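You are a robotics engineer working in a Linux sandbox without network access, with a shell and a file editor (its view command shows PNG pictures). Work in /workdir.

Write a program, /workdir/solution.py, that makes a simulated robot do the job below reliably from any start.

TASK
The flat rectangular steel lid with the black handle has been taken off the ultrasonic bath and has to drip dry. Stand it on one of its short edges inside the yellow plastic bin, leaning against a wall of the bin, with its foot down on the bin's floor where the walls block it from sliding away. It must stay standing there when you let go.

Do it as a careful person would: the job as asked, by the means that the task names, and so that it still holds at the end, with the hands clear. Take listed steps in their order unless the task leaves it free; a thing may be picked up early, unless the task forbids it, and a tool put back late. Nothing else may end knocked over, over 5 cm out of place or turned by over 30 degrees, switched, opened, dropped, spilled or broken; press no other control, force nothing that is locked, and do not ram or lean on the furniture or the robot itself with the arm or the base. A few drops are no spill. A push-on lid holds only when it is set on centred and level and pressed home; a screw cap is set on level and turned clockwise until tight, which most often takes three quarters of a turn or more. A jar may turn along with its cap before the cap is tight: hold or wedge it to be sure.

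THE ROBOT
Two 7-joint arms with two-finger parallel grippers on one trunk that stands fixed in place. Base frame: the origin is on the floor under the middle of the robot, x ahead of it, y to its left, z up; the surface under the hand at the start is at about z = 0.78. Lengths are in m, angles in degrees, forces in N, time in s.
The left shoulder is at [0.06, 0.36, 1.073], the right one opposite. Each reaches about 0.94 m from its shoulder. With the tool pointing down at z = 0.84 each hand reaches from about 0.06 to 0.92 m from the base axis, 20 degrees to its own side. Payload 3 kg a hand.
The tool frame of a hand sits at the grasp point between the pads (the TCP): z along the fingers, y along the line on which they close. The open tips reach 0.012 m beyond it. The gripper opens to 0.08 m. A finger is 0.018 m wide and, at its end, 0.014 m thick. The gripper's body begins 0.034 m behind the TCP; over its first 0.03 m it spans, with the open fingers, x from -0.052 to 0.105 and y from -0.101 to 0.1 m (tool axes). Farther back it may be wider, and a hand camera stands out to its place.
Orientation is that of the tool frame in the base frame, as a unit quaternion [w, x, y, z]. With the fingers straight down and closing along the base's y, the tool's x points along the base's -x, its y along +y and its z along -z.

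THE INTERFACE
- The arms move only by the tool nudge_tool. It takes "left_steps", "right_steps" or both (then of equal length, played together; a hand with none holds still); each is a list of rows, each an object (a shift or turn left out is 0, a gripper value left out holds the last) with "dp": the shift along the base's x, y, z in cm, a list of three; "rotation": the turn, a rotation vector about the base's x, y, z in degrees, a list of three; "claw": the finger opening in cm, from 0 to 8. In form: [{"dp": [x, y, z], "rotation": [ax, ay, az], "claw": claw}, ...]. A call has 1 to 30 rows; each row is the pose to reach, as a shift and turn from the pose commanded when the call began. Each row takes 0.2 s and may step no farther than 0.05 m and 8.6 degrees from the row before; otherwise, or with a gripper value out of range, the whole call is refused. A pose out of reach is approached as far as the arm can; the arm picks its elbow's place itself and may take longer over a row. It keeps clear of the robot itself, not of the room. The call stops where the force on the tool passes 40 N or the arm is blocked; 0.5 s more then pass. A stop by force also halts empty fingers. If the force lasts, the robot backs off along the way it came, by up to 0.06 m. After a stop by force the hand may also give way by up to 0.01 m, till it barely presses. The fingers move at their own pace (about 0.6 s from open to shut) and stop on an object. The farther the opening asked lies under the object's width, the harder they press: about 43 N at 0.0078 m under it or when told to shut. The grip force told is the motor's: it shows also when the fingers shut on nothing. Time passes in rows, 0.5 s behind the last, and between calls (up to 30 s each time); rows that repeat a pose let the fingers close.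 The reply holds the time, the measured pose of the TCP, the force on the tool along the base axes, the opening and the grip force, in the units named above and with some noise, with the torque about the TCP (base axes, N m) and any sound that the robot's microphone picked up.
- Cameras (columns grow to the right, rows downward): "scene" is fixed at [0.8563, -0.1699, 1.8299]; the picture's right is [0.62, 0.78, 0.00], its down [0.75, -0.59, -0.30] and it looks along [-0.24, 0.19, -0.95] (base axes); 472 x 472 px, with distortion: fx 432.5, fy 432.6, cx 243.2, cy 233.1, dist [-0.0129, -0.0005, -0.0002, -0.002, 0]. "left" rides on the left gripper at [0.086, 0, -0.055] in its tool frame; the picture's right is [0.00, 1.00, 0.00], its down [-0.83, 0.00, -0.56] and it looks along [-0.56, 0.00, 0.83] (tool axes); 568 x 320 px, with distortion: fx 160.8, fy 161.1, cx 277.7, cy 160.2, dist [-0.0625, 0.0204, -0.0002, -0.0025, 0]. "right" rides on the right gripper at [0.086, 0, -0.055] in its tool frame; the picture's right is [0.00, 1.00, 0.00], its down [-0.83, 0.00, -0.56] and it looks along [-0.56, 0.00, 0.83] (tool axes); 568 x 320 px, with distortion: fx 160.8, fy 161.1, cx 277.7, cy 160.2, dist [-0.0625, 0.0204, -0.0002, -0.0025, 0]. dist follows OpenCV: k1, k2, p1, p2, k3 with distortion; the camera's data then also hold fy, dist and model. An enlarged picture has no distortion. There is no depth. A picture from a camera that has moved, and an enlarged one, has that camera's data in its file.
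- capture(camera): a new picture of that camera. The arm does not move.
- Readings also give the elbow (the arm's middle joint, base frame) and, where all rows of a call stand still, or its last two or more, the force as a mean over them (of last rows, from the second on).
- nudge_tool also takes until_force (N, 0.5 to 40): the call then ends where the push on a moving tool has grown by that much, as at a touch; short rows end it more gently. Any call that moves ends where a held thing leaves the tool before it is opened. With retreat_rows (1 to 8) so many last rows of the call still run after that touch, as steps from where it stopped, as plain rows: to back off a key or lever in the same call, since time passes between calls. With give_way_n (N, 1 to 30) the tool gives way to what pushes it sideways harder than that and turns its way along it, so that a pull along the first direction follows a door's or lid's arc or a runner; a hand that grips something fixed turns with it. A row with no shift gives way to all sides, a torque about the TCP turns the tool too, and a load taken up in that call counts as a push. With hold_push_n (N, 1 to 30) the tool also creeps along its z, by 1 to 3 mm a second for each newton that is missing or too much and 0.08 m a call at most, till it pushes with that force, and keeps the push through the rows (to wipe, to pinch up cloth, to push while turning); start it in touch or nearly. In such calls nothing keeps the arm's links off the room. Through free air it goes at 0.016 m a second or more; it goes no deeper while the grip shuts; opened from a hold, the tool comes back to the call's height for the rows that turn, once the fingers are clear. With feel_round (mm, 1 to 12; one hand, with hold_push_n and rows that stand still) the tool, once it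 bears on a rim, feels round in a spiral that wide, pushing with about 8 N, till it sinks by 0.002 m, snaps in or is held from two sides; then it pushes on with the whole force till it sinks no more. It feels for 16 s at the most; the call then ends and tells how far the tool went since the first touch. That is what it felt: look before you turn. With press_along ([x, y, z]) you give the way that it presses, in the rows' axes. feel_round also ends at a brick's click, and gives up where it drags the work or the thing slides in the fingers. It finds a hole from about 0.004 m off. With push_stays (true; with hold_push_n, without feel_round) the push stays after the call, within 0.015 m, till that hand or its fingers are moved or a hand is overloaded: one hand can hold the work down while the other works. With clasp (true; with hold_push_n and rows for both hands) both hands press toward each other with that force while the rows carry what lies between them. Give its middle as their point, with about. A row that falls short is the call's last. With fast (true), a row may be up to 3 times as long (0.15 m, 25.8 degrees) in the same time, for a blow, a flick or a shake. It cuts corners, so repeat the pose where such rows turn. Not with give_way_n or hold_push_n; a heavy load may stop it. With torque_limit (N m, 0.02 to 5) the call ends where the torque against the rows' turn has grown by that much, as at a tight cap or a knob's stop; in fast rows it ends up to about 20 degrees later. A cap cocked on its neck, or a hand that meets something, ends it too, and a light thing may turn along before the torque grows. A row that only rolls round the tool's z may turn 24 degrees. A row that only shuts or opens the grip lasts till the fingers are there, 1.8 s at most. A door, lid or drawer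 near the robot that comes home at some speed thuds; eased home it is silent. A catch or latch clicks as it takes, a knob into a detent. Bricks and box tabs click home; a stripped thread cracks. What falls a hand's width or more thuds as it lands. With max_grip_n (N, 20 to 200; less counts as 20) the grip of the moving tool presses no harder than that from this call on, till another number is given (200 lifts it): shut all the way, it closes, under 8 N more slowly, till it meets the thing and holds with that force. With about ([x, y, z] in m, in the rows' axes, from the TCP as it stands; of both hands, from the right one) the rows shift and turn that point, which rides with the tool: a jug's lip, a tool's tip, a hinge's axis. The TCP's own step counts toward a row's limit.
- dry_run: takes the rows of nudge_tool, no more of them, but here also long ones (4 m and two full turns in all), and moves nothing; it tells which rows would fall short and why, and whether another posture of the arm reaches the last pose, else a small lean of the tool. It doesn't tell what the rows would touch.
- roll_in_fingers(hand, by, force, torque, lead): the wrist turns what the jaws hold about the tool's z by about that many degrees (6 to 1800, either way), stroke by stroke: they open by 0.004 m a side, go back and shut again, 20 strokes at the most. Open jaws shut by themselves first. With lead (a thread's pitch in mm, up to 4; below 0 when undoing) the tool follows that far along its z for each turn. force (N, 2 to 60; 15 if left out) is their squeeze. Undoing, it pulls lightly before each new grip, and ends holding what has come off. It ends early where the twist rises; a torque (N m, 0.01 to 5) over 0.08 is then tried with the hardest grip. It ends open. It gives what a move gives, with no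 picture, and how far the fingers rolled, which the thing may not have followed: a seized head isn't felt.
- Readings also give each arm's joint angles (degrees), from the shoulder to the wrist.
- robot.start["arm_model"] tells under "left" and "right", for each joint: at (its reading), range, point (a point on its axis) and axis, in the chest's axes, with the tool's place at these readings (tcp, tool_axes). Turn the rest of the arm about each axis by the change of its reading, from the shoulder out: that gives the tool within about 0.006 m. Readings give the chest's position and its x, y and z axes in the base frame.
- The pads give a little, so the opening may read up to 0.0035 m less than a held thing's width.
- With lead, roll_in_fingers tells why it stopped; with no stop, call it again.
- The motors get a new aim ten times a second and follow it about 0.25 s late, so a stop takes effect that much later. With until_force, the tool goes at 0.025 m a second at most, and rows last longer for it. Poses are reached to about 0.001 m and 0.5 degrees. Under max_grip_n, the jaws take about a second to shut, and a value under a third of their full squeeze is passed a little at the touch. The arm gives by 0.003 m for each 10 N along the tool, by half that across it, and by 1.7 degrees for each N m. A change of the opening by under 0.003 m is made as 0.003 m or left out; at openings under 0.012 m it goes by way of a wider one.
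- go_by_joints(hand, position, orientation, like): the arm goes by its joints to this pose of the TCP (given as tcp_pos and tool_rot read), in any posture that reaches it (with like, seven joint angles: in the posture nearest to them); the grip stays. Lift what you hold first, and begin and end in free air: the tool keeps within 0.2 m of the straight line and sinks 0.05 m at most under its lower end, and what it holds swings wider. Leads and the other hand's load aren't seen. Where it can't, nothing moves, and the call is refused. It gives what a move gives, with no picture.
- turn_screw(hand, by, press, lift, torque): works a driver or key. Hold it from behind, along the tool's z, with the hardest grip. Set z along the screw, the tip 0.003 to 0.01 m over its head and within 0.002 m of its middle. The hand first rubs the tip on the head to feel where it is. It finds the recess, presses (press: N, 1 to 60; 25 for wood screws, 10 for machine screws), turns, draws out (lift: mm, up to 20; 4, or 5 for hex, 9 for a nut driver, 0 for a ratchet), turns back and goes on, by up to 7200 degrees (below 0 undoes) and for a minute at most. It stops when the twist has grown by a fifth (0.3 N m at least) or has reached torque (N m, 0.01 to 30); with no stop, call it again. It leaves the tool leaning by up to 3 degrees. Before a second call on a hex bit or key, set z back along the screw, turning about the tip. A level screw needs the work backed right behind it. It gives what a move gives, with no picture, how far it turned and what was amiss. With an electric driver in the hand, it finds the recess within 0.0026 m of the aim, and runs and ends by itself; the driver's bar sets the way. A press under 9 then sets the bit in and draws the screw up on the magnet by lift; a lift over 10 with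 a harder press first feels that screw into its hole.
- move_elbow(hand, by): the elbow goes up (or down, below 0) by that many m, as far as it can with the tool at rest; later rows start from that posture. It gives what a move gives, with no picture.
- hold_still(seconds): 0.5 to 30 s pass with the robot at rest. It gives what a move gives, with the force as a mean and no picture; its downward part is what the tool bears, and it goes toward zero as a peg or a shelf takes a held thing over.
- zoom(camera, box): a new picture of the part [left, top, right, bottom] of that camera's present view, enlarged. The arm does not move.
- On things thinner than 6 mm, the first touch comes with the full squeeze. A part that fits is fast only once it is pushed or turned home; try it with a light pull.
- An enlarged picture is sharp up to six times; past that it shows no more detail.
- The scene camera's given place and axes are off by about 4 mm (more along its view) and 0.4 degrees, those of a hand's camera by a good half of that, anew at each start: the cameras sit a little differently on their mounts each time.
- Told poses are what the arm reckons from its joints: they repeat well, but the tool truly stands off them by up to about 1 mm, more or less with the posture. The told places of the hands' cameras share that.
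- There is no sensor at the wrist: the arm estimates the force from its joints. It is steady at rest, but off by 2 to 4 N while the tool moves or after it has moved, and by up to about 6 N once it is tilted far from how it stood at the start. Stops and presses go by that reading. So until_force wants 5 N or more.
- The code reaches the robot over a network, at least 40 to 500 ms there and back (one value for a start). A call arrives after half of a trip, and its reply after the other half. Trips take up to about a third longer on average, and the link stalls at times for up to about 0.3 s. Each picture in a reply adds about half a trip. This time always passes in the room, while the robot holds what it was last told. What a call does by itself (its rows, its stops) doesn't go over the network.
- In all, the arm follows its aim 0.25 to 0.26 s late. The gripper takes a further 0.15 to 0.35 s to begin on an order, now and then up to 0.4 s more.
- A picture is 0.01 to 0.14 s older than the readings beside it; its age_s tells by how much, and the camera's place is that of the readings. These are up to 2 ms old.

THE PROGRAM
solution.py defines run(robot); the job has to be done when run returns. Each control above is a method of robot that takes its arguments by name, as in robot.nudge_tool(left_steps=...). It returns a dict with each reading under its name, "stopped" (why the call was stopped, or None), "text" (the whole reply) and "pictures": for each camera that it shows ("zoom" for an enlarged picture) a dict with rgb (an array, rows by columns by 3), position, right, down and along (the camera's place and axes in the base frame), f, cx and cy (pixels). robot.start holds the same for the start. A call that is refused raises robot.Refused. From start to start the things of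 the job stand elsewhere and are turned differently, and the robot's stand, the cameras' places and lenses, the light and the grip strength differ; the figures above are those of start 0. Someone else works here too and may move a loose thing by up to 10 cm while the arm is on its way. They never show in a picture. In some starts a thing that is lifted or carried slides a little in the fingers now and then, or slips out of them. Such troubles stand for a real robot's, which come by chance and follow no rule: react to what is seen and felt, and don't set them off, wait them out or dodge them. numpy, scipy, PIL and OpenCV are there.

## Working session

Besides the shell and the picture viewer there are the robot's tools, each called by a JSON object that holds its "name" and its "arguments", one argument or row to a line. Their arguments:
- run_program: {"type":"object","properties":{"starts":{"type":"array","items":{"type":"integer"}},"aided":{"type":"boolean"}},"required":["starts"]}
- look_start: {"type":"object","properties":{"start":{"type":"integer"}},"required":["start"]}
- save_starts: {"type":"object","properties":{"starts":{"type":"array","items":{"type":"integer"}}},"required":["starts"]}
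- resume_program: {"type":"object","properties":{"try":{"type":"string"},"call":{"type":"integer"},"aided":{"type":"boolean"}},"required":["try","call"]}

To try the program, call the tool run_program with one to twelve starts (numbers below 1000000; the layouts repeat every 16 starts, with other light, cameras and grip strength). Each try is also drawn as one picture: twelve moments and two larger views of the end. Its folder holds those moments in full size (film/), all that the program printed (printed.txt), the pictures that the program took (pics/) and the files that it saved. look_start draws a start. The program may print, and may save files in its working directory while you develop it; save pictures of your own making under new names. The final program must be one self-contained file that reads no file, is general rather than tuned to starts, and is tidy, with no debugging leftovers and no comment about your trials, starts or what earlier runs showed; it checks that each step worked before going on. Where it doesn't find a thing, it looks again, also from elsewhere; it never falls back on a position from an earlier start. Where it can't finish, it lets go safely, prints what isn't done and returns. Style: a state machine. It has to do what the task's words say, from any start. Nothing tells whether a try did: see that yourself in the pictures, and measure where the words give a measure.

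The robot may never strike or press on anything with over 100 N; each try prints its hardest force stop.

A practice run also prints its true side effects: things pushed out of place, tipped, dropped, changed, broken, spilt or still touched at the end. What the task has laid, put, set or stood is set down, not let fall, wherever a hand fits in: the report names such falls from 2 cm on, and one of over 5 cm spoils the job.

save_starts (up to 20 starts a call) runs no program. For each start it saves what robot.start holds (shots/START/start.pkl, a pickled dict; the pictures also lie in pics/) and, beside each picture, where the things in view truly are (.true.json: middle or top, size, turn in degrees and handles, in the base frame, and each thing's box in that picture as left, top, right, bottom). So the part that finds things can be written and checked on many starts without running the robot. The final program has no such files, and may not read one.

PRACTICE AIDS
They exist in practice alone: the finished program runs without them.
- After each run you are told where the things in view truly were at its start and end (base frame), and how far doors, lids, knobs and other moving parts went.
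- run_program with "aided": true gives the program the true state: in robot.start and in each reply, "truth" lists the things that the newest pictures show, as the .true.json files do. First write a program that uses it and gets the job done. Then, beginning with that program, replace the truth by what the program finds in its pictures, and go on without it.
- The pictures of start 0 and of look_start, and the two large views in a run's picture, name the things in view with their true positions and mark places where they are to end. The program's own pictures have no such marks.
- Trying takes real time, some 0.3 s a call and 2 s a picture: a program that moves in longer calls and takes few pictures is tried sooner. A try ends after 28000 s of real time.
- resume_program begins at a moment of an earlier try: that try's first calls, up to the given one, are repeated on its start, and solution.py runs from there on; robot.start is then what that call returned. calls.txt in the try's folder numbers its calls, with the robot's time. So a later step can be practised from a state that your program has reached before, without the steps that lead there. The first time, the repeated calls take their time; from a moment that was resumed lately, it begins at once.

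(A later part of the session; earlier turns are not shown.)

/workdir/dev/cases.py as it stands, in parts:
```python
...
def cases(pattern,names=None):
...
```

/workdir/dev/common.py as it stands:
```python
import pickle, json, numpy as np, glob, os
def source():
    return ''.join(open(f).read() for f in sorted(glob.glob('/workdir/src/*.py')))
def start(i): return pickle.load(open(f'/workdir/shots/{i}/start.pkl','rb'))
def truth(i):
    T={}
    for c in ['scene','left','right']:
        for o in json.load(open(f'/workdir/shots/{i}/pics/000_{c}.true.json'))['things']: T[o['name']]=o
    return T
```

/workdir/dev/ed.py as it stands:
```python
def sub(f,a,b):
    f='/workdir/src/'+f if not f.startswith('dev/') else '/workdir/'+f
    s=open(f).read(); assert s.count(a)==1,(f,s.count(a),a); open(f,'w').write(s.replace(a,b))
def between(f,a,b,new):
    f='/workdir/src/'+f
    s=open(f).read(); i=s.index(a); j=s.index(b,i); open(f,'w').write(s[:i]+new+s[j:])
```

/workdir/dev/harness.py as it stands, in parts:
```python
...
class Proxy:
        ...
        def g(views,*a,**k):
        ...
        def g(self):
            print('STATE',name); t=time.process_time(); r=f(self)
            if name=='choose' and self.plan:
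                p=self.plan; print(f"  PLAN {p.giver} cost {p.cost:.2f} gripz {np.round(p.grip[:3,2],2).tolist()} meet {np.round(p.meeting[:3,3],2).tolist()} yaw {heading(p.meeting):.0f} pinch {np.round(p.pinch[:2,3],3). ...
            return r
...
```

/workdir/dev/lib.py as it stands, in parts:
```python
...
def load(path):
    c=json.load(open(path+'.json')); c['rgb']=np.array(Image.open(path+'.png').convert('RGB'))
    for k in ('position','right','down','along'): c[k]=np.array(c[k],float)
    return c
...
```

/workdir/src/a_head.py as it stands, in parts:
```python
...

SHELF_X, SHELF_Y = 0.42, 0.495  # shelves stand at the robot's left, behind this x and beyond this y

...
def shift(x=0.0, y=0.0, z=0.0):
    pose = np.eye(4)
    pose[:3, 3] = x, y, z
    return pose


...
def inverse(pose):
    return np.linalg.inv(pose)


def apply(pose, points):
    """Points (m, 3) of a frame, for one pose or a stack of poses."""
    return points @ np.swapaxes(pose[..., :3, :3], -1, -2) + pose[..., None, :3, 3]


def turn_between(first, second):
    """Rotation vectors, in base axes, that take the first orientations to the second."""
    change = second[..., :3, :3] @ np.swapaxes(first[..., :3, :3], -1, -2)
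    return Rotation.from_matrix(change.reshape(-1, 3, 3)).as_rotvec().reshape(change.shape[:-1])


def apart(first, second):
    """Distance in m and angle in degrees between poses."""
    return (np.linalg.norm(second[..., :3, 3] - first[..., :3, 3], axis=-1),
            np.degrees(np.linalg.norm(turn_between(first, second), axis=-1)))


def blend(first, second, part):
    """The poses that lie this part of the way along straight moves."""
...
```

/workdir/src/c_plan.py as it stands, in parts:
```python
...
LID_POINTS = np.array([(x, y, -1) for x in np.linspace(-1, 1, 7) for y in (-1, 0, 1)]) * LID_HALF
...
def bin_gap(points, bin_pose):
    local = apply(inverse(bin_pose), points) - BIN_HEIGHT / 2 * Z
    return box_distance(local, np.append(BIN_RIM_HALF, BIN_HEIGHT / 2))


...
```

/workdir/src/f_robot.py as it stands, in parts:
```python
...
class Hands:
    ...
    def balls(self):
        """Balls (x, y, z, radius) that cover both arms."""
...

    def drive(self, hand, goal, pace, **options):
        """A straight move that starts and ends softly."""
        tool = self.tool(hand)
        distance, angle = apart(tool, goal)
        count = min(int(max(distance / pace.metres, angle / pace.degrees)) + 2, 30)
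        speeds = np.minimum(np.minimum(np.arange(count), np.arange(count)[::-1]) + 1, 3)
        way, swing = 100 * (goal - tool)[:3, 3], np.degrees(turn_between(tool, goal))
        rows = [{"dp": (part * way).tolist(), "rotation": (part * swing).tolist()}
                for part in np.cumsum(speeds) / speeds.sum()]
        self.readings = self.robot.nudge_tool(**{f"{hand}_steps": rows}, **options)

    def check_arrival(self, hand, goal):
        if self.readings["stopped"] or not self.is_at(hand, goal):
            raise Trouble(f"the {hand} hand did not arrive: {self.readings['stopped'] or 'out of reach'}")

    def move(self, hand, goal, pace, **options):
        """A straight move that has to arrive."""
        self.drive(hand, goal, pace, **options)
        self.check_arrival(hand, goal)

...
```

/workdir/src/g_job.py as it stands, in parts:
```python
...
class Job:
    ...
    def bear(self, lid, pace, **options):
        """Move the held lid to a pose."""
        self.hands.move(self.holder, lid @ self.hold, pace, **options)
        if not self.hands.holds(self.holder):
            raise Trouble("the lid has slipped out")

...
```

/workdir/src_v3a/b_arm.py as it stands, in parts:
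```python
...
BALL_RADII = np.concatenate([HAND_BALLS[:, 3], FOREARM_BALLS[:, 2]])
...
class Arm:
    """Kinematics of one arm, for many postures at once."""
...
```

```bash
cd /workdir && cat > dev/t_sag.py <<'EOF'
import sys; sys.path.insert(0,'/workdir/dev')
from cases import *
for d in sorted(glob.glob('/workdir/runs/'+sys.argv[1])):
    L=pickle.load(open(d+'/log.pkl','rb')); C=[c for c in pickle.load(open(d+'/cases.pkl','rb')) if c['name']=='fit_held_lid']
    t=open(d+'/out.txt').read()
    import re
    for m in re.finditer(r'STATE carry\n(?:    #.*\n)+  #(\d+) nudge_tool t=\S+ (\w+)',t):
        n=int(m[1]); h=m[2]; c=[c for c in C if c['n']>n][0]; hold=c['args'][1]
        r=[e[2] for e in L[:n] if h+'_tcp_pos' in e[2]][-1]; w,x,y,z=r[h+'_tool_rot']; T=shift(*r[h+'_tcp_pos']); T[:3,:3]=Rotation.from_quat([x,y,z,w]).as_matrix()
        b=c['args'][2]; zs=[];gs=[]
        for row in L[n][1][h+'_steps']:
            P=T.copy(); P[:3,3]+=np.array(row['dp'])/100; P[:3,:3]=Rotation.from_rotvec(np.radians(row['rotation'])).as_matrix()@T[:3,:3]
            pts=apply(P@inverse(hold),LID_POINTS); zs.append(pts[:,2].min()); gs.append(bin_gap(pts,b).min())
        print(d.split('/')[-1],n,f'lowest {min(zs):.3f} bin gap {min(gs):.3f}')
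EOF
python dev/t_sag.py '02[47]_*'; grep -n "ey=0.3[67]" runs/027_start7[14]/out.txt | cut -c1-220; sed -n '/STATE carry/,/STATE release/p' runs/027_start79/out.txt | cut -c1-200 | head -20; python dev/cases.py 027_start71:64:bin 027_start74:53:bin 027_start68:53:bin 2>&1 | tail -1; grep fit_bin runs/027_start71/out.txt | tail -9 | cut -c1-160
```

```text
024_start64 55 lowest 0.907 bin gap 0.012
024_start65 55 lowest 0.902 bin gap 0.005
024_start66 40 lowest 0.908 bin gap 0.003
024_start67 40 lowest 0.898 bin gap 0.005
024_start68 40 lowest 0.900 bin gap 0.003
024_start69 60 lowest 0.896 bin gap 0.002
024_start70 60 lowest 0.902 bin gap 0.004
024_start71 39 lowest 0.903 bin gap 0.009
027_start68 40 lowest 0.905 bin gap 0.003
027_start71 55 lowest 0.899 bin gap 0.003
027_start72 55 lowest 0.895 bin gap -0.010
027_start72 71 lowest 0.906 bin gap 0.002
027_start73 40 lowest 0.895 bin gap -0.006
027_start74 40 lowest 0.893 bin gap 0.001
027_start75 40 lowest 0.888 bin gap 0.004
027_start77 124 lowest 0.921 bin gap 0.053
027_start77 166 lowest 0.900 bin gap 0.002
027_start79 55 lowest 0.905 bin gap 0.000
runs/027_start71/out.txt:51:  #49 nudge_tool t=82.2 left n=6 p=[0.7566, 0.2006, 1.0739] F=[0.3, -0.9, -1.3] w=0.0322 g=0.2 q=[-9, 26, 19, 88, 24, 59, -83]  ey=0.365 
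runs/027_start71/out.txt:52:  #50 nudge_tool t=83.3 left n=3 p=[0.7564, 0.2002, 1.1297] F=[0.2, -0.8, -2.3] w=0.0322 g=0.0 q=[-9, 25, 19, 83, 22, 66, -80]  ey=0.364 
runs/027_start74/out.txt:32:  #34 nudge_tool t=49.4 left n=6 p=[0.7518, 0.2277, 1.043] F=[-1.3, -1.1, -0.5] w=0.0317 g=0.2 q=[-6, 28, 5, 96, 70, 68, 62]  ey=0.376 
runs/027_start74/out.txt:33:  #35 nudge_tool t=50.8 left n=4 p=[0.7514, 0.2279, 1.1301] F=[-1.6, 0.4, -1.1] w=0.0317 g=0.1 q=[-6, 23, 5, 92, 67, 72, 71]  ey=0.375 
STATE carry
    #54 fit_bin slr 0.85 0.86/0.85 [0.881, -0.015, 0.78] hd -82 sl -0.0  ERR [0.1 1.9 0.5] -0.9
    #54 fit_bin slr 0.82 0.77/0.87 [0.888, -0.017, 0.78] hd 97 sl 0.0  ERR [7.4 0.3 0.5] -1.5
  #55 nudge_tool t=77.7 right n=22 p=[0.826, -0.0385, 1.1706] F=[-1.3, 1.3, 0.2] w=0.0057 g=41.5 q=[57, 41, -51, 74, 61, 39, -54]   
  #56 go_by_joints t=80.1 left n=0 p=[0.6362, 0.191, 1.13] F=[1.4, 1.6, 0.7] w=0.0323 g=0.1 q=[-45, -11, 58, 126, 44, 35, -56] like [-3, -1, 3, 0, 1, 1, -1] ey=0.300 
STATE lower
    #59 fit_held_lid slr 0.89 0.89/0.88/0.90 [0.884, -0.01, 1.059] hd 115 sl 81.8 slid [-2.3 -0.  -0.2] [-0.3  2.4  0.3] ERR [ 2.6  1.6 -1. ] 1.3
    #59 fit_bin slr 0.77 0.85/0.69 [0.882, -0.018, 0.78] hd -81 sl -0.0  ERR [ 0.8 -0.6  0.5] -0.5
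    #59 fit_bin slr 0.69 0.67/0.70 [0.887, -0.018, 0.78] hd 99 sl 0.0  ERR [ 5.8 -0.8  0.5] -0.4
  #60 nudge_tool t=82.4 right n=2 p=[0.8254, -0.0422, 1.1682] F=[-0.9, 0.5, 0.7] w=0.0057 g=40.9 q=[56, 40, -49, 76, 63, 37, -58]   
    #63 fit_held_lid slr 0.87 0.91/0.82/0.88 [0.885, -0.009, 1.059] hd 130 sl 81.9 slid [-0.3  0.  -0. ] [ 0.1  0.1 -0.3] ERR [ 2.2  2.4 -0.2] 0.2
    #63 fit_bin slr 0.76 0.82/0.70 [0.882, -0.018, 0.78] hd -81 sl 0.0  ERR [ 0.7 -0.7  0.5] -0.1
    #63 fit_bin slr 0.69 0.68/0.70 [0.887, -0.018, 0.78] hd 99 sl -0.0  ERR [ 5.9 -0.7  0.5] -0.3
  #64 nudge_tool t=89.6 right n=10 p=[0.8258, -0.0422, 1.0367] F=[0.1, 0.8, 1.6] w=0.0057 g=40.7 q=[52, 45, -39, 81, 76, 26, -72]   
    #67 fit_held_lid slr 0.89 0.90/0.87/0.90 [0.886, -0.009, 0.927] hd 128 sl 82.0 slid [-0.2  0.   1.2] [-0.1  0.4  0.3] ERR [ 1.9  2.8 -1.7] -1.9
    #67 fit_bin slr 0.80 0.86/0.74 [0.881, -0.019, 0.78] hd -81 sl 0.0  ERR [ 0.2 -2.5  0.5] -0.2
    #67 fit_bin slr 0.72 0.75/0.70 [0.884, -0.019, 0.78] hd 99 sl -0.0  ERR [ 3.2 -2.1  0.5] -0.2
  #68 nudge_tool t=93.7 right n=11 p=[0.8621, -0.0487, 1.0298] F=[-2.1, 1.0, 1.1] w=0.0057 g=40.7 q=[42, 50, -34, 69, 78, 37, -86]   
STATE touch_down
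  #69 nudge_tool t=96.9 right n=17 p=[0.8617, -0.0485, 1.0207] F=[-0.5, 0.3, 4.2] w=0.0057 g=40.1 q=[41, 51, -32, 70, 79, 36, -88]   stopped in row 13 (right hand): the force on the tool changed by as
IndexError: list index out of range
    #59 fit_bin slr 0.73 0.71/0.75 [0.803, -0.139, 0.78] hd 92 sl 0.0  ERR [0.5 0.3 0.5] -0.3
    #59 fit_bin slr 0.64 0.52/0.79 [0.795, -0.137, 0.78] hd -88 sl -0.0  ERR [-7.   1.8  0.5] -0.1
    #63 fit_bin slr 0.74 0.72/0.76 [0.802, -0.138, 0.78] hd 92 sl 0.0  ERR [0.5 0.6 0.5] -0.3
    #63 fit_bin slr 0.63 0.52/0.76 [0.795, -0.137, 0.78] hd -88 sl -0.0  ERR [-7.1  2.   0.5] -0.2
    #67 fit_bin slr 0.71 0.79/0.64 [0.802, -0.139, 0.78] hd 92 sl 0.0  ERR [-0.   0.5  0.5] 0.0
    #67 fit_bin slr 0.58 0.48/0.71 [0.798, -0.138, 0.78] hd -88 sl -0.0  ERR [-3.8  1.2  0.5] -0.3
    #72 fit_bin slr 0.74 0.81/0.67 [0.808, -0.136, 0.78] hd 90 sl 0.0  ERR [0.2 0.9 0.5] -0.7
    #72 fit_bin slr 0.61 0.51/0.74 [0.8, -0.135, 0.78] hd -89 sl -0.0  ERR [-8.4  1.8  0.5] -0.3
    #87 fit_bin slr 0.78 0.83/0.73 [0.807, -0.136, 0.78] hd 90 sl 0.0  ERR [-0.8  0.6  0.5] -0.8
```

```bash
cd /workdir && grep -l "leant" runs/*/*.txt | head; grep -h "leant" runs/*/out.txt | cut -c1-330 | head -8; cat dev/t_elbow.py | head -30; grep -ho "ey=0.3[6-9][0-9]*\|ey=0.4[0-9]*" runs/*/out.txt | sort | uniq -c | tail -22 | tr '\n' ' '
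```

```text
runs/011_start24/out.txt
runs/011_start28/out.txt
  #58 nudge_tool t=68.0 left n=19 p=[0.7421, 0.2583, 1.0842] F=[-1.2, -1.2, 0.4] w=0.0323 g=0.1 q=[-16, 27, 23, 84, 18, 72, -91] stopped in row 5 (left hand): the arm was blocked; the commanded pose is now the measured one the left forearm leant on something, up to 28 N stops so far: 1 stopped in row 5 (left hand): the arm was b
  #59 go_by_joints t=69.1 left n=0 p=[0.7385, 0.2566, 1.0848] F=[-0.6, -0.4, -0.7] w=0.0323 g=0.1 q=[-16, 26, 22, 85, 18, 72, -89] stopped (left hand): the arm was blocked (forearm on something outside); the commanded pose is now the measured one the left forearm leant on something, up to 20 N stops so far: 2 stopped (left hand)
  #63 nudge_tool t=70.9 right n=20 p=[0.7371, 0.0771, 1.0544] F=[-1.7, -3.3, 1.1] w=0.0 g=16.2 q=[24, 33, 9, 87, 71, 28, -4] stopped in row 4 (right hand): the held thing left the tool; the commanded pose is now the measured one the left forearm leant on something, up to 16 N heard: thud stops so far: 2 stopped in row 4 (right h
  #64 hold_still t=72.5  the left forearm leant on something, up to 14 N stops so far: 2
  #65 nudge_tool t=74.6 left n=6 p=[0.7378, 0.259, 1.0977] F=[-1.9, -1.1, -0.1] w=0.0323 g=0.0 q=[-11, 26, 16, 83, 21, 74, -90] stopped in row 4 (left hand): the arm was blocked (forearm on something outside); the commanded pose is now the measured one the left forearm leant on something, up to 41 N hardest press of base, trunk 
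  #125 nudge_tool t=155.7 left n=19 p=[0.7535, 0.2529, 1.08] F=[-0.2, -2.7, 0.3] w=0.0317 g=0.1 q=[-24, 33, 35, 79, 11, 73, -90] stopped in row 4 (left hand): the arm was blocked; the commanded pose is now the measured one the left forearm leant on something, up to 40 N hardest press of base, trunk or arm so far: 37 N stops so f
  #126 go_by_joints t=157.5 left n=0 p=[0.7588, 0.2434, 1.078] F=[-2.1, -0.2, -1.3] w=0.0317 g=0.1 q=[-22, 35, 34, 77, 10, 73, -87] stopped (left hand): the arm was blocked (forearm on something outside); the commanded pose is now the measured one the left forearm leant on something, up to 34 N heard: thud hardest press of base,
  #133 nudge_tool t=167.7 left n=17 p=[0.7675, 0.2683, 1.1391] F=[-1.7, -0.2, -0.8] w=0.0317 g=0.0 q=[-21, 36, 33, 65, 9, 84, -84] stopped in row 3 (left hand): the arm was blocked; the commanded pose is now the measured one the left forearm leant on something, up to 38 N hardest press of base, trunk or arm so far: 37 N stops so
import sys; sys.path.insert(0,'/workdir/dev')
from t_vis import *
def moves(pattern):
    for d in sorted(glob.glob('/workdir/runs/'+pattern)):
        L=pickle.load(open(d+'/log.pkl','rb')); s=L[0][2]; arms={h:Arm(s,h) for h in HANDS}; prev=s
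        for n,(name,kw,r) in enumerate(L[1:],1):
            if 'clock' not in r: continue
            if name=='nudge_tool' and not r['stopped']:
                for h in HANDS:
                    if h+'_steps' in kw and len(kw[h+'_steps'])>6:
                        yield d[-7:],n,h,arms[h],np.radians(prev[h+'_joint angles']),np.radians(r[h+'_joint angles']),len(kw[h+'_steps']),r
            prev=r
if __name__=='__main__':
    E=[]
    for d,n,h,arm,q0,q1,k,r in moves(sys.argv[1]):
        goal=arm.forward(q1[None])[0]
        q=arm.follow(q0,goal,8).joints
        e0,e1,e=(arm.forward(x.reshape(1,7))[1][0,3] for x in (q0,q1,q))
        E.append(np.linalg.norm(e-e1))
        if E[-1]>0.025: print(d,n,h,k,'q0',np.degrees(q0).round().astype(int),'q1',np.degrees(q1).round().astype(int),'pred',np.degrees(q[0]).round().astype(int),'elbow',(1000*e1).round(),(1000*(e-e1)).round())
    print(len(E),np.percentile(E,[50,75,90,95,100])*1000)
      1 ey=0.361       2 ey=0.362       1 ey=0.364       3 ey=0.365       1 ey=0.375       1 ey=0.376 
```

```bash
cd /workdir && python dev/cases.py 027_start71:67:bin 027_start74:52:bin 027_start79:67:held 2>&1 | tail -1; python -c "
from PIL import Image
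im=Image.open('/workdir/pics/z.png'); print(im.size); im.resize((im.width*2//3,im.height*2//3)).save('/workdir/pics/z.png')"
```

```text
(2046, 1698)
```

View /workdir/pics/z.png

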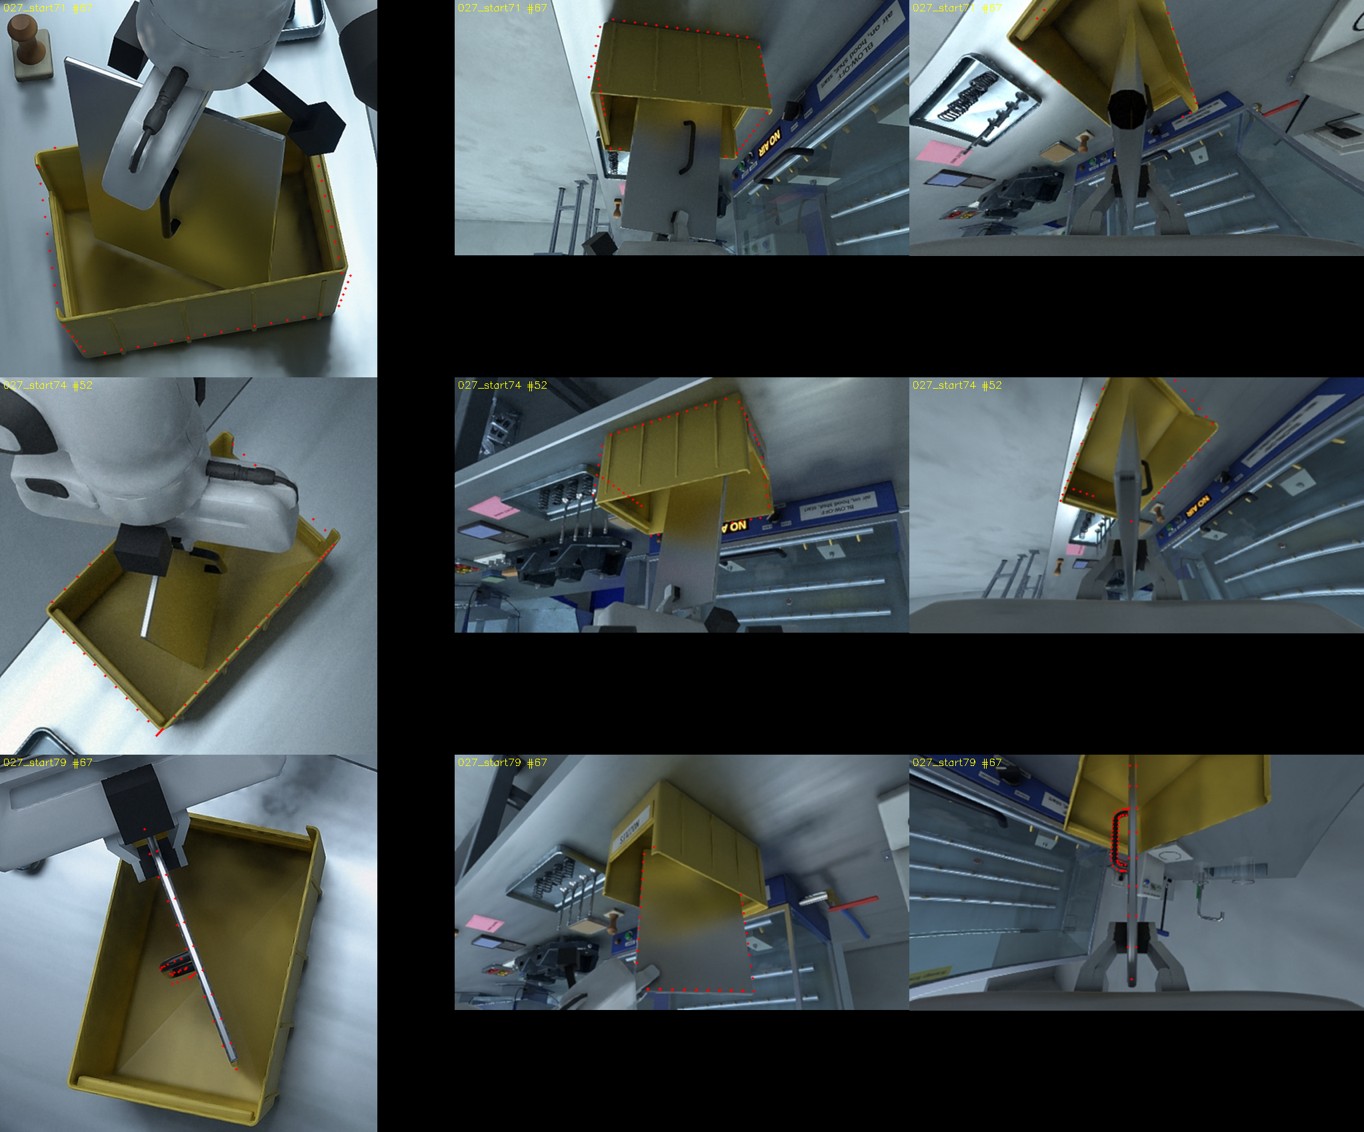

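```bash
cd /workdir && python - <<'EOF'
import pickle,glob,sys
sys.path.insert(0,'dev')
from t_vis import *
for d in ['runs/011_start24','runs/011_start28']:
    L=pickle.load(open(d+'/log.pkl','rb')); arm=Arm(L[0][2],'left')
    for n,(name,kw,r) in enumerate(L):
        if 'clock' in r and 'leant' in r['text'] and r['stopped']:
            b=arm.balls(np.radians(r['left_joint angles'])[None])[0]; g=np.hypot(np.maximum(b[:,0]-SHELF_X,0),np.maximum(SHELF_Y-b[:,1],0))-BALL_RADII
            print(d,n,r['left_elbow'],g.argmin(),round(g.min(),3),(1000*b[g.argmin()]).round())
out=[]
for d in sorted(glob.glob('runs/01[3-8]*')+glob.glob('runs/02[2-47]*')):
    L=pickle.load(open(d+'/log.pkl','rb')); arm=Arm(L[0][2],'left'); best=(1,)
    for n,(name,kw,r) in enumerate(L):
        if 'clock' in r:
            b=arm.balls(np.radians(r['left_joint angles'])[None])[0]; g=np.hypot(np.maximum(b[:,0]-SHELF_X,0),np.maximum(SHELF_Y-b[:,1],0))-BALL_RADII
            best=min(best,(round(g.min(),3),d[5:],n,name,int(g.argmin()),r['left_elbow']))
    out.append(best)
for o in sorted(out)[:10]: print(o)
EOF
```

```text
runs/011_start24 58 [0.2722, 0.3889, 1.319] 11 -0.011 [ 277.  448. 1309.]
runs/011_start24 59 [0.2689, 0.3869, 1.3219] 11 -0.01 [ 274.  447. 1312.]
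runs/011_start24 63 [0.2689, 0.3869, 1.3219] 11 -0.01 [ 274.  447. 1312.]
runs/011_start24 65 [0.268, 0.3778, 1.324] 11 -0.0 [ 272.  437. 1317.]
runs/011_start24 125 [0.2899, 0.41, 1.3002] 11 -0.029 [ 296.  466. 1281.]
runs/011_start24 126 [0.296, 0.4059, 1.2941] 11 -0.025 [ 303.  462. 1275.]
runs/011_start24 133 [0.3019, 0.4048, 1.2879] 11 -0.025 [ 309.  462. 1268.]
runs/011_start24 134 [0.279, 0.3961, 1.313] 11 -0.016 [ 286.  453. 1298.]
runs/011_start24 138 [0.2779, 0.3951, 1.314] 11 -0.016 [ 285.  453. 1299.]
runs/011_start24 139 [0.2772, 0.3949, 1.315] 11 -0.015 [ 285.  452. 1299.]
runs/011_start24 146 [0.2759, 0.3938, 1.315] 11 -0.015 [ 284.  452. 1300.]
runs/011_start24 147 [0.2741, 0.3932, 1.318] 11 -0.014 [ 282.  451. 1303.]
runs/011_start24 263 [0.232, 0.3801, 1.35] 11 -0.001 [ 244.  438. 1339.]
runs/011_start24 265 [0.2299, 0.3802, 1.3508] 11 -0.001 [ 241.  438. 1340.]
runs/011_start24 266 [0.23, 0.379, 1.3512] 11 -0.0 [ 241.  437. 1340.]
runs/011_start24 292 [0.0549, 0.3889, 1.3981] 11 -0.012 [  60.  449. 1393.]
runs/011_start24 293 [0.0531, 0.3891, 1.3979] 11 -0.012 [  58.  449. 1393.]
runs/011_start24 294 [0.0501, 0.379, 1.3992] 11 -0.002 [  53.  439. 1395.]
runs/011_start28 108 [0.2831, 0.3992, 1.3079] 11 -0.021 [ 285.  458. 1297.]
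runs/011_start28 109 [0.279, 0.386, 1.3142] 11 -0.008 [ 281.  445. 1306.]
(np.float64(-0.041), '013_start35', 0, 'start', 16, [0.0461, 0.3582, 1.399])
(np.float64(-0.023), '014_start9', 92, 'nudge_tool', 16, [0.063, 0.3339, 1.399])
(np.float64(-0.022), '014_start3', 208, 'nudge_tool', 16, [0.0641, 0.3349, 1.3991])
(np.float64(-0.022), '022_start13', 95, 'nudge_tool', 16, [0.063, 0.3338, 1.3989])
(np.float64(-0.006), '015_start12', 0, 'start', 16, [0.0171, 0.3639, 1.397])
(np.float64(-0.006), '016_start12', 0, 'start', 16, [0.0171, 0.3639, 1.397])
(np.float64(-0.005), '024_start70', 0, 'start', 16, [-0.024, 0.3648, 1.3879])
(np.float64(-0.001), '017_start59', 0, 'start', 16, [0.0379, 0.3621, 1.3989])
(np.float64(0.001), '027_start74', 34, 'nudge_tool', 11, [0.2799, 0.3758, 1.313])
(np.float64(0.002), '017_start54', 0, 'start', 16, [0.034, 0.3629, 1.3991])
```

```bash
cd /workdir && grep "ey=" runs/027_start74/out.txt | sed -E 's/F=.*q=/q=/' | cut -c1-170 | head -16; grep PLAN runs/027_start74/out.txt;  grep "ey=" runs/027_start71/out.txt | sed -E 's/F=.*q=/q=/' | cut -c1-170 | sed -n 6,17p; python dev/t_elbow.py '02[47]_*' | tail -12
```

```text
  #1 go_by_joints t=2.3 left n=0 p=[0.503, 0.3486, 1.1891] q=[-25, -23, 22, 123, 9, 79, -5] like [1, 0, -1, 0, 0, 0, 0] ey=0.309 
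  #9 nudge_tool t=17.6 left n=2 p=[0.5029, 0.3487, 1.1891] q=[-25, -23, 22, 123, 9, 79, -5]  ey=0.309 
  #10 go_by_joints t=20.9 left n=0 p=[0.8612, 0.1832, 0.8633] q=[17, 56, -9, 71, 52, 38, 102] like [1, 0, -1, 0, 0, 0, 0] ey=0.285 
  #14 nudge_tool t=22.5 left n=2 p=[0.8591, 0.1823, 0.863] q=[16, 55, -9, 72, 52, 38, 101]  ey=0.286 
  #15 nudge_tool t=25.9 left n=6 p=[0.8828, 0.1503, 0.8053] q=[17, 70, -9, 55, 50, 38, 107]  ey=0.277 
  #19 nudge_tool t=28.1 left n=2 p=[0.8826, 0.1503, 0.8049] q=[17, 70, -9, 55, 50, 38, 107]  ey=0.277 
  #20 nudge_tool t=30.9 left n=11 p=[0.8816, 0.1507, 0.9493] q=[19, 54, -12, 62, 46, 45, 113]  ey=0.278 
  #21 nudge_tool t=33.5 left n=10 p=[0.7621, 0.1658, 1.0121] q=[-2, 32, 7, 93, 72, 62, 62]  ey=0.357 
  #33 nudge_tool t=47.6 left n=2 p=[0.7626, 0.1656, 1.0127] q=[-2, 32, 7, 93, 72, 62, 62]  ey=0.357 
  #34 nudge_tool t=49.4 left n=6 p=[0.7518, 0.2277, 1.043] q=[-6, 28, 5, 96, 70, 68, 62]  ey=0.376 
  #35 nudge_tool t=50.8 left n=4 p=[0.7514, 0.2279, 1.1301] q=[-6, 23, 5, 92, 67, 72, 71]  ey=0.375 
  #36 go_by_joints t=53.3 left n=0 p=[0.503, 0.3479, 1.189] q=[-26, -23, 23, 123, 9, 79, -5] like [0, 0, 0, 0, 0, 0, 0] ey=0.308 
  #41 go_by_joints t=60.7 left n=0 p=[0.441, 0.0282, 1.1299] q=[-7, -34, 49, 145, 39, 28, -15] like [0, 0, 0, 0, 0, 0, 0] ey=0.281 
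  #59 go_by_joints t=81.6 left n=0 p=[0.503, 0.3483, 1.1893] q=[-26, -23, 23, 123, 9, 79, -5] like [0, 0, 0, 0, 0, 0, 0] ey=0.308 
  PLAN left cost 3.62 gripz [0.56, 0.0, -0.83] meet [0.76, 0.15, 0.99] yaw -80 pinch [0.112, 0.0] dir [-0.98, 0.21] edge 0.684 cpu 8.4
  #16 go_by_joints t=31.1 left n=0 p=[0.5027, 0.3483, 1.1893] q=[-24, -23, 22, 123, 8, 79, -4] like [2, 0, -1, 0, -1, 0, 0] ey=0.310 
  #24 nudge_tool t=47.9 left n=2 p=[0.5031, 0.3482, 1.1891] q=[-24, -23, 22, 123, 8, 79, -5]  ey=0.310 
  #25 go_by_joints t=51.9 left n=0 p=[0.7817, 0.0877, 0.8753] q=[10, 56, 17, 63, -16, 63, -142] like [-1, 0, 1, 0, -1, 0, 0] ey=0.282 
  #29 nudge_tool t=53.5 left n=2 p=[0.7761, 0.0869, 0.8753] q=[10, 55, 17, 65, -16, 62, -142]  ey=0.283 
  #30 nudge_tool t=56.9 left n=6 p=[0.7773, 0.087, 0.8043] q=[11, 62, 16, 64, -17, 57, -141]  ey=0.279 
  #34 nudge_tool t=59.0 left n=2 p=[0.7773, 0.0872, 0.8046] q=[11, 62, 16, 64, -17, 57, -141]  ey=0.279 
  #35 nudge_tool t=61.7 left n=11 p=[0.7774, 0.0871, 0.9494] q=[10, 50, 19, 62, -15, 70, -142]  ey=0.285 
  #36 nudge_tool t=66.5 left n=20 p=[0.7625, 0.1657, 1.0121] q=[-5, 32, 19, 89, 23, 52, -83]  ey=0.355 
  #48 nudge_tool t=80.4 left n=2 p=[0.7626, 0.1657, 1.0122] q=[-5, 32, 19, 89, 23, 52, -83]  ey=0.355 
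  #49 nudge_tool t=82.2 left n=6 p=[0.7566, 0.2006, 1.0739] q=[-9, 26, 19, 88, 24, 59, -83]  ey=0.365 
  #50 nudge_tool t=83.3 left n=3 p=[0.7564, 0.2002, 1.1297] q=[-9, 25, 19, 83, 22, 66, -80]  ey=0.364 
  #51 go_by_joints t=85.8 left n=0 p=[0.5033, 0.3484, 1.1892] q=[-26, -23, 23, 123, 9, 79, -5] like [0, 0, 0, 0, 0, 0, 0] ey=0.308 
95 [ 0.8  1.9  3.8  5.7 22.3]
```

```bash
cd /workdir && cat > /tmp/e4.py <<'EOF'
import sys; sys.path.insert(0,'/workdir/dev')
from ed import *
sub('a_head.py','SHELF_X, SHELF_Y = 0.42, 0.495  #','SHELF_X, SHELF_Y = 0.42, 0.487  #')
between('f_robot.py','    def drive(self','    def check_arrival','''    def drive(self, hand, goal, pace, load=None, **options):
        """A straight move that starts and ends softly; it arches where the load (points in the tool frame) would dip."""
        tool = self.tool(hand)
        distance, angle = apart(tool, goal)
        count = min(int(max(distance / pace.metres, angle / pace.degrees)) + 2, 30)
        speeds = np.minimum(np.minimum(np.arange(count), np.arange(count)[::-1]) + 1, 3)
        aims = np.array([blend(tool, goal, part) for part in np.cumsum(speeds) / speeds.sum()])
        if load is not None:
            least = apply(np.array([tool, goal]), load)[..., 2].min()
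            aims[:, 2, 3] += np.maximum(least - apply(aims, load)[..., 2].min(axis=1), 0)
        rows = [{"dp": (100 * (aim - tool)[:3, 3]).tolist(), "rotation": np.degrees(turn_between(tool, aim)).tolist()}
                for aim in aims]
        self.readings = self.robot.nudge_tool(**{f"{hand}_steps": rows}, **options)

''')
sub('g_job.py','''        self.hands.move(self.holder, lid @ self.hold, pace, **options)''','''        self.hands.move(self.holder, lid @ self.hold, pace, load=apply(inverse(self.hold), LID_POINTS), **options)''')
EOF
python /tmp/e4.py; cat dev/t_cover.py; sed -n '/STATE carry/,/STATE choose/p' runs/027_start77/out.txt | cut -c1-250 | head -50
```

```text
import sys; sys.path.insert(0,'/workdir/dev')
from t_plan import *
def spots(pl,lid,b,be,rng,n,lo=0.05,hi=0.10):
    out=[]
    while len(out)<n:
        a=rng.uniform(0,2*np.pi); r=rng.uniform(lo,hi)
        l=shift(r*np.cos(a),r*np.sin(a))@lid@turn(Z,rng.uniform(-10,10))
        P=apply(l,np.vstack([LID_POINTS,PLATE_RIM]))
        if bin_gap(P,b).min()<0.003 or l[0,3]<be.edge+0.04 or (be.distances(P)[0]<0.001).mean()>0.08: continue
        out.append(l)
    return out
if __name__=='__main__':
    n=int(sys.argv[1])
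    for i in map(int,sys.argv[2:]):
        pl,lid,b,be=setup(i); rng=np.random.default_rng(i); t=time.time(); R=[]
        for l in [lid]+spots(pl,lid,b,be,rng,n):
            p=pl.whole_job(l)
            R.append(f'{p.giver[0]}{p.cost:.1f}' if p else f"DRAG{(lambda d:d and (d.hand[0]+'%.1f'%d.cost))(pl.dragging(l))}({l[0,3]:.2f},{l[1,3]:.2f},{heading(l):.0f};{len(pl.pickings('left',l))},{len(pl.pickings('right',l))})")
        print(i,f'{(time.time()-t)/(n+1):.1f}s',*R,flush=True)
STATE carry
    #123 fit_bin slr 0.84 0.89/0.80 [0.833, -0.168, 0.78] hd 76 sl -0.0  ERR [ 0.  -0.4  0.5] -0.1
    #123 fit_bin slr 0.85 0.91/0.80 [0.829, -0.167, 0.78] hd -104 sl 0.0  ERR [-4.4  1.3  0.5] 0.2
  #124 nudge_tool t=182.9 right n=25 p=[0.7495, -0.0296, 1.1062] F=[-1.1, -0.2, 1.8] w=0.0 g=21.5 q=[38, 22, -15, 98, 104, 27, -148]   stopped in row 13 (right hand): the held thing left the tool; the commanded pose is now the measured one heard: thu
Setback in carry: the right hand did not arrive: stopped in row 13 (right hand): the held thing left the tool; the commanded pose is now the measured one
STATE recover
  #125 hold_still t=184.5   
  #126 nudge_tool t=185.9 right n=2 p=[0.7495, -0.0297, 1.1061] F=[-1.3, 0.0, 1.5] w=0.032 g=0.1 q=[38, 22, -15, 98, 104, 27, -148]   
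  #127 nudge_tool t=187.8 right n=6 p=[0.7086, -0.0795, 1.1331] F=[-0.7, -0.5, 0.9] w=0.032 g=0.2 q=[37, 11, -16, 110, 102, 28, -150]   
  #128 go_by_joints t=192.4 right n=0 p=[0.4987, -0.2796, 1.1627] F=[0.4, -0.3, 1.2] w=0.032 g=0.2 q=[8, -20, 3, 126, 0, 75, 9] like [1, 0, -1, 0, 0, 0, 0]  
STATE survey
    #131 fit_bin slr 0.92 0.91/0.92 [0.826, -0.182, 0.78] hd 82 sl -0.0  ERR [-1.5 -1.2  0.5] -0.4
    #131 fit_bin slr 0.88 0.84/0.92 [0.825, -0.182, 0.78] hd -98 sl 0.0  ERR [-3.4 -1.   0.5] -0.2
    #131 fit_lying_lid slr 0.86 0.87/0.87/0.85 [0.75, 0.02, 0.783] hd 178 sl -0.0  ERR [-1.8 -0.3 -0.5] 0.2
    #134 fit_lying_lid slr 0.86 0.85/0.79/0.93 [0.752, 0.019, 0.783] hd 178 sl 0.0  ERR [-0.3 -0.5 -0.5] 0.4
    #134 fit_bin slr 0.92 0.91/0.92 [0.826, -0.183, 0.78] hd 82 sl -0.0  ERR [-1.6 -1.5  0.5] -0.4
    #134 fit_bin slr 0.89 0.86/0.92 [0.824, -0.182, 0.78] hd -98 sl 0.0  ERR [-3.5 -1.4  0.5] -0.1
STATE choose
STATE carry
    #165 fit_bin slr 0.87 0.87/0.88 [0.828, -0.18, 0.78] hd 81 sl -0.0  ERR [-0.2  1.5  0.5] -0.8
    #165 fit_bin slr 0.88 0.90/0.85 [0.825, -0.179, 0.78] hd -98 sl 0.0  ERR [-3.4  2.   0.5] -0.4
  #166 nudge_tool t=244.8 right n=14 p=[0.8213, -0.2002, 1.17] F=[-1.0, -1.2, -0.4] w=0.006 g=27.9 q=[27, 40, -26, 52, 12, 76, 50]   
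  #167 go_by_joints t=247.6 left n=0 p=[0.785, 0.0666, 1.13] F=[1.4, 1.0, -0.4] w=0.0322 g=0.0 q=[-1, 37, 26, 68, 18, 62, -68] like [0, 0, 0, 0, 0, 0, 0] ey=0.329 
STATE lower
    #170 fit_held_lid slr 0.80 0.74/0.77/0.89 [0.832, -0.187, 1.054] hd -134 sl 81.4 slid [ 2.8 -0.9  4.7] [-0.2 -0.5  0. ] ERR [-1.   1.2 -2.8] -4.1
    #170 fit_bin slr 0.78 0.80/0.77 [0.829, -0.181, 0.78] hd 82 sl -0.0  ERR [ 1.2 -0.1  0.5] 0.3
    #170 fit_bin slr 0.77 0.73/0.81 [0.827, -0.181, 0.78] hd -98 sl 0.0  ERR [-0.7 -0.1  0.5] -0.3
  #171 nudge_tool t=249.9 right n=2 p=[0.8242, -0.2016, 1.1752] F=[-0.2, 0.5, -1.0] w=0.006 g=28.2 q=[26, 42, -25, 48, 13, 79, 49]   
    #174 fit_held_lid slr 0.81 0.76/0.78/0.88 [0.832, -0.189, 1.06] hd -133 sl 82.0 slid [ 0.9 -0.4 -1.1] [-0.  -0.2  0.1] ERR [-1.7  1.6 -2.4] -5.9
    #174 fit_bin slr 0.78 0.80/0.76 [0.829, -0.181, 0.78] hd 82 sl -0.0  ERR [ 1.2 -0.   0.5] 0.1
    #174 fit_bin slr 0.77 0.74/0.81 [0.827, -0.181, 0.78] hd -98 sl 0.0  ERR [-0.6  0.1  0.5] -0.3
  #175 nudge_tool t=257.1 right n=10 p=[0.8261, -0.2026, 1.0438] F=[-1.6, -0.7, -0.7] w=0.006 g=28.0 q=[30, 41, -26, 71, 14, 59, 47]   
    #178 fit_held_lid slr 0.79 0.77/0.71/0.90 [0.834, -0.191, 0.928] hd -134 sl 82.5 slid [-0.4  0.3  0.1] [ 0.5 -0.2 -0.5] ERR [-2.8  0.6 -3. ] -6.3
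    #178 fit_bin slr 0.80 0.83/0.77 [0.829, -0.181, 0.78] hd 82 sl -0.0  ERR [ 1.  -0.2  0.5] 0.2
    #178 fit_bin slr 0.74 0.69/0.78 [0.828, -0.181, 0.78] hd -98 sl 0.0  ERR [-0.1 -0.   0.5] -0.2
  #179 nudge_tool t=261.4 right n=12 p=[0.8485, -0.2105, 1.0365] F=[-1.9, -1.1, -1.0] w=0.006 g=27.3 q=[30, 46, -28, 65, 16, 59, 61]   
STATE touch_down
  #180 nudge_tool t=264.6 right n=17 p=[0.8483, -0.21, 1.0259] F=[-1.8, -0.4, 1.4] w=0.006 g=27.7 q=[30, 46, -28, 66, 16, 57, 61]   stopped in row 13 (right hand): the force on the tool changed by as much as was asked; the commanded pose now lies on 
    #183 fit_held_lid slr 0.78 0.79/0.67/0.90 [0.866, -0.197, 0.91] hd -144 sl 78.8 slid [-1.7  0.2  2.4] [0.2 0.4 0.2] ERR [-0.8  0.3 -3.9] -2.1
    #183 fit_bin slr 0.81 0.82/0.81 [0.837, -0.179, 0.78] hd 80 sl -0.0  ERR [1.1 0.5 0.5] -0.1
    #183 fit_bin slr 0.71 0.63/0.80 [0.834, -0.179, 0.78] hd -100 sl 0.0  ERR [-2.2  1.1  0.5] -0.1
STATE release
WATCH held tilt 79 yaw -42.0 c [-3.0, -42.0, 136.0] bin [0.836, -0.18] 80.0 0
  #185 go_by_joints t=268.6 left n=0 p=[0.5027, 0.3488, 1.189] F=[-0.4, 0.3, -1.4] w=0.0322 g=0.1 q=[-25, -23, 22, 123, 9, 79, -5] like [1, 0, -1, 0, 0, 0, 0] ey=0.310 
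  #186 nudge_tool t=269.8 right n=2 p=[0.8494, -0.21, 1.0259] F=[-1.5, -1.5, 1.1] w=0.0098 g=0.2 q=[29, 46, -28, 66, 17, 57, 61]   
  #187 nudge_tool t=271.3 right n=2 p=[0.8494, -0.2101, 1.026] F=[-1.4, -1.5, 1.3] w=0.014 g=0.6 q=[29, 46, -28, 66, 17, 57, 61]   
  #188 nudge_tool t=272.5 right n=2 p=[0.8494, -0.21, 1.026] F=[-1.6, -1.4, 1.2] w=0.0188 g=0.5 q=[29, 46, -28, 66, 17, 57, 61]   
  #189 nudge_tool t=273.9 right n=2 p=[0.8495, -0.21, 1.0259] F=[-1.3, -1.3, 1.0] w=0.0278 g=0.0 q=[29, 46, -28, 66, 17, 57, 61]   
  #190 nudge_tool t=275.4 right n=2 p=[0.8495, -0.21, 1.026] F=[-1.3, -1.3, 1.2] w=0.0548 g=0.0 q=[29, 46, -28, 66, 17, 57, 61]   
  #191 nudge_tool t=277.2 right n=6 p=[0.8308, -0.2072, 1.0935] F=[0.8, -1.4, 0.3] w=0.0548 g=0.0 q=[31, 40, -29, 66, 14, 63, 62]   
```

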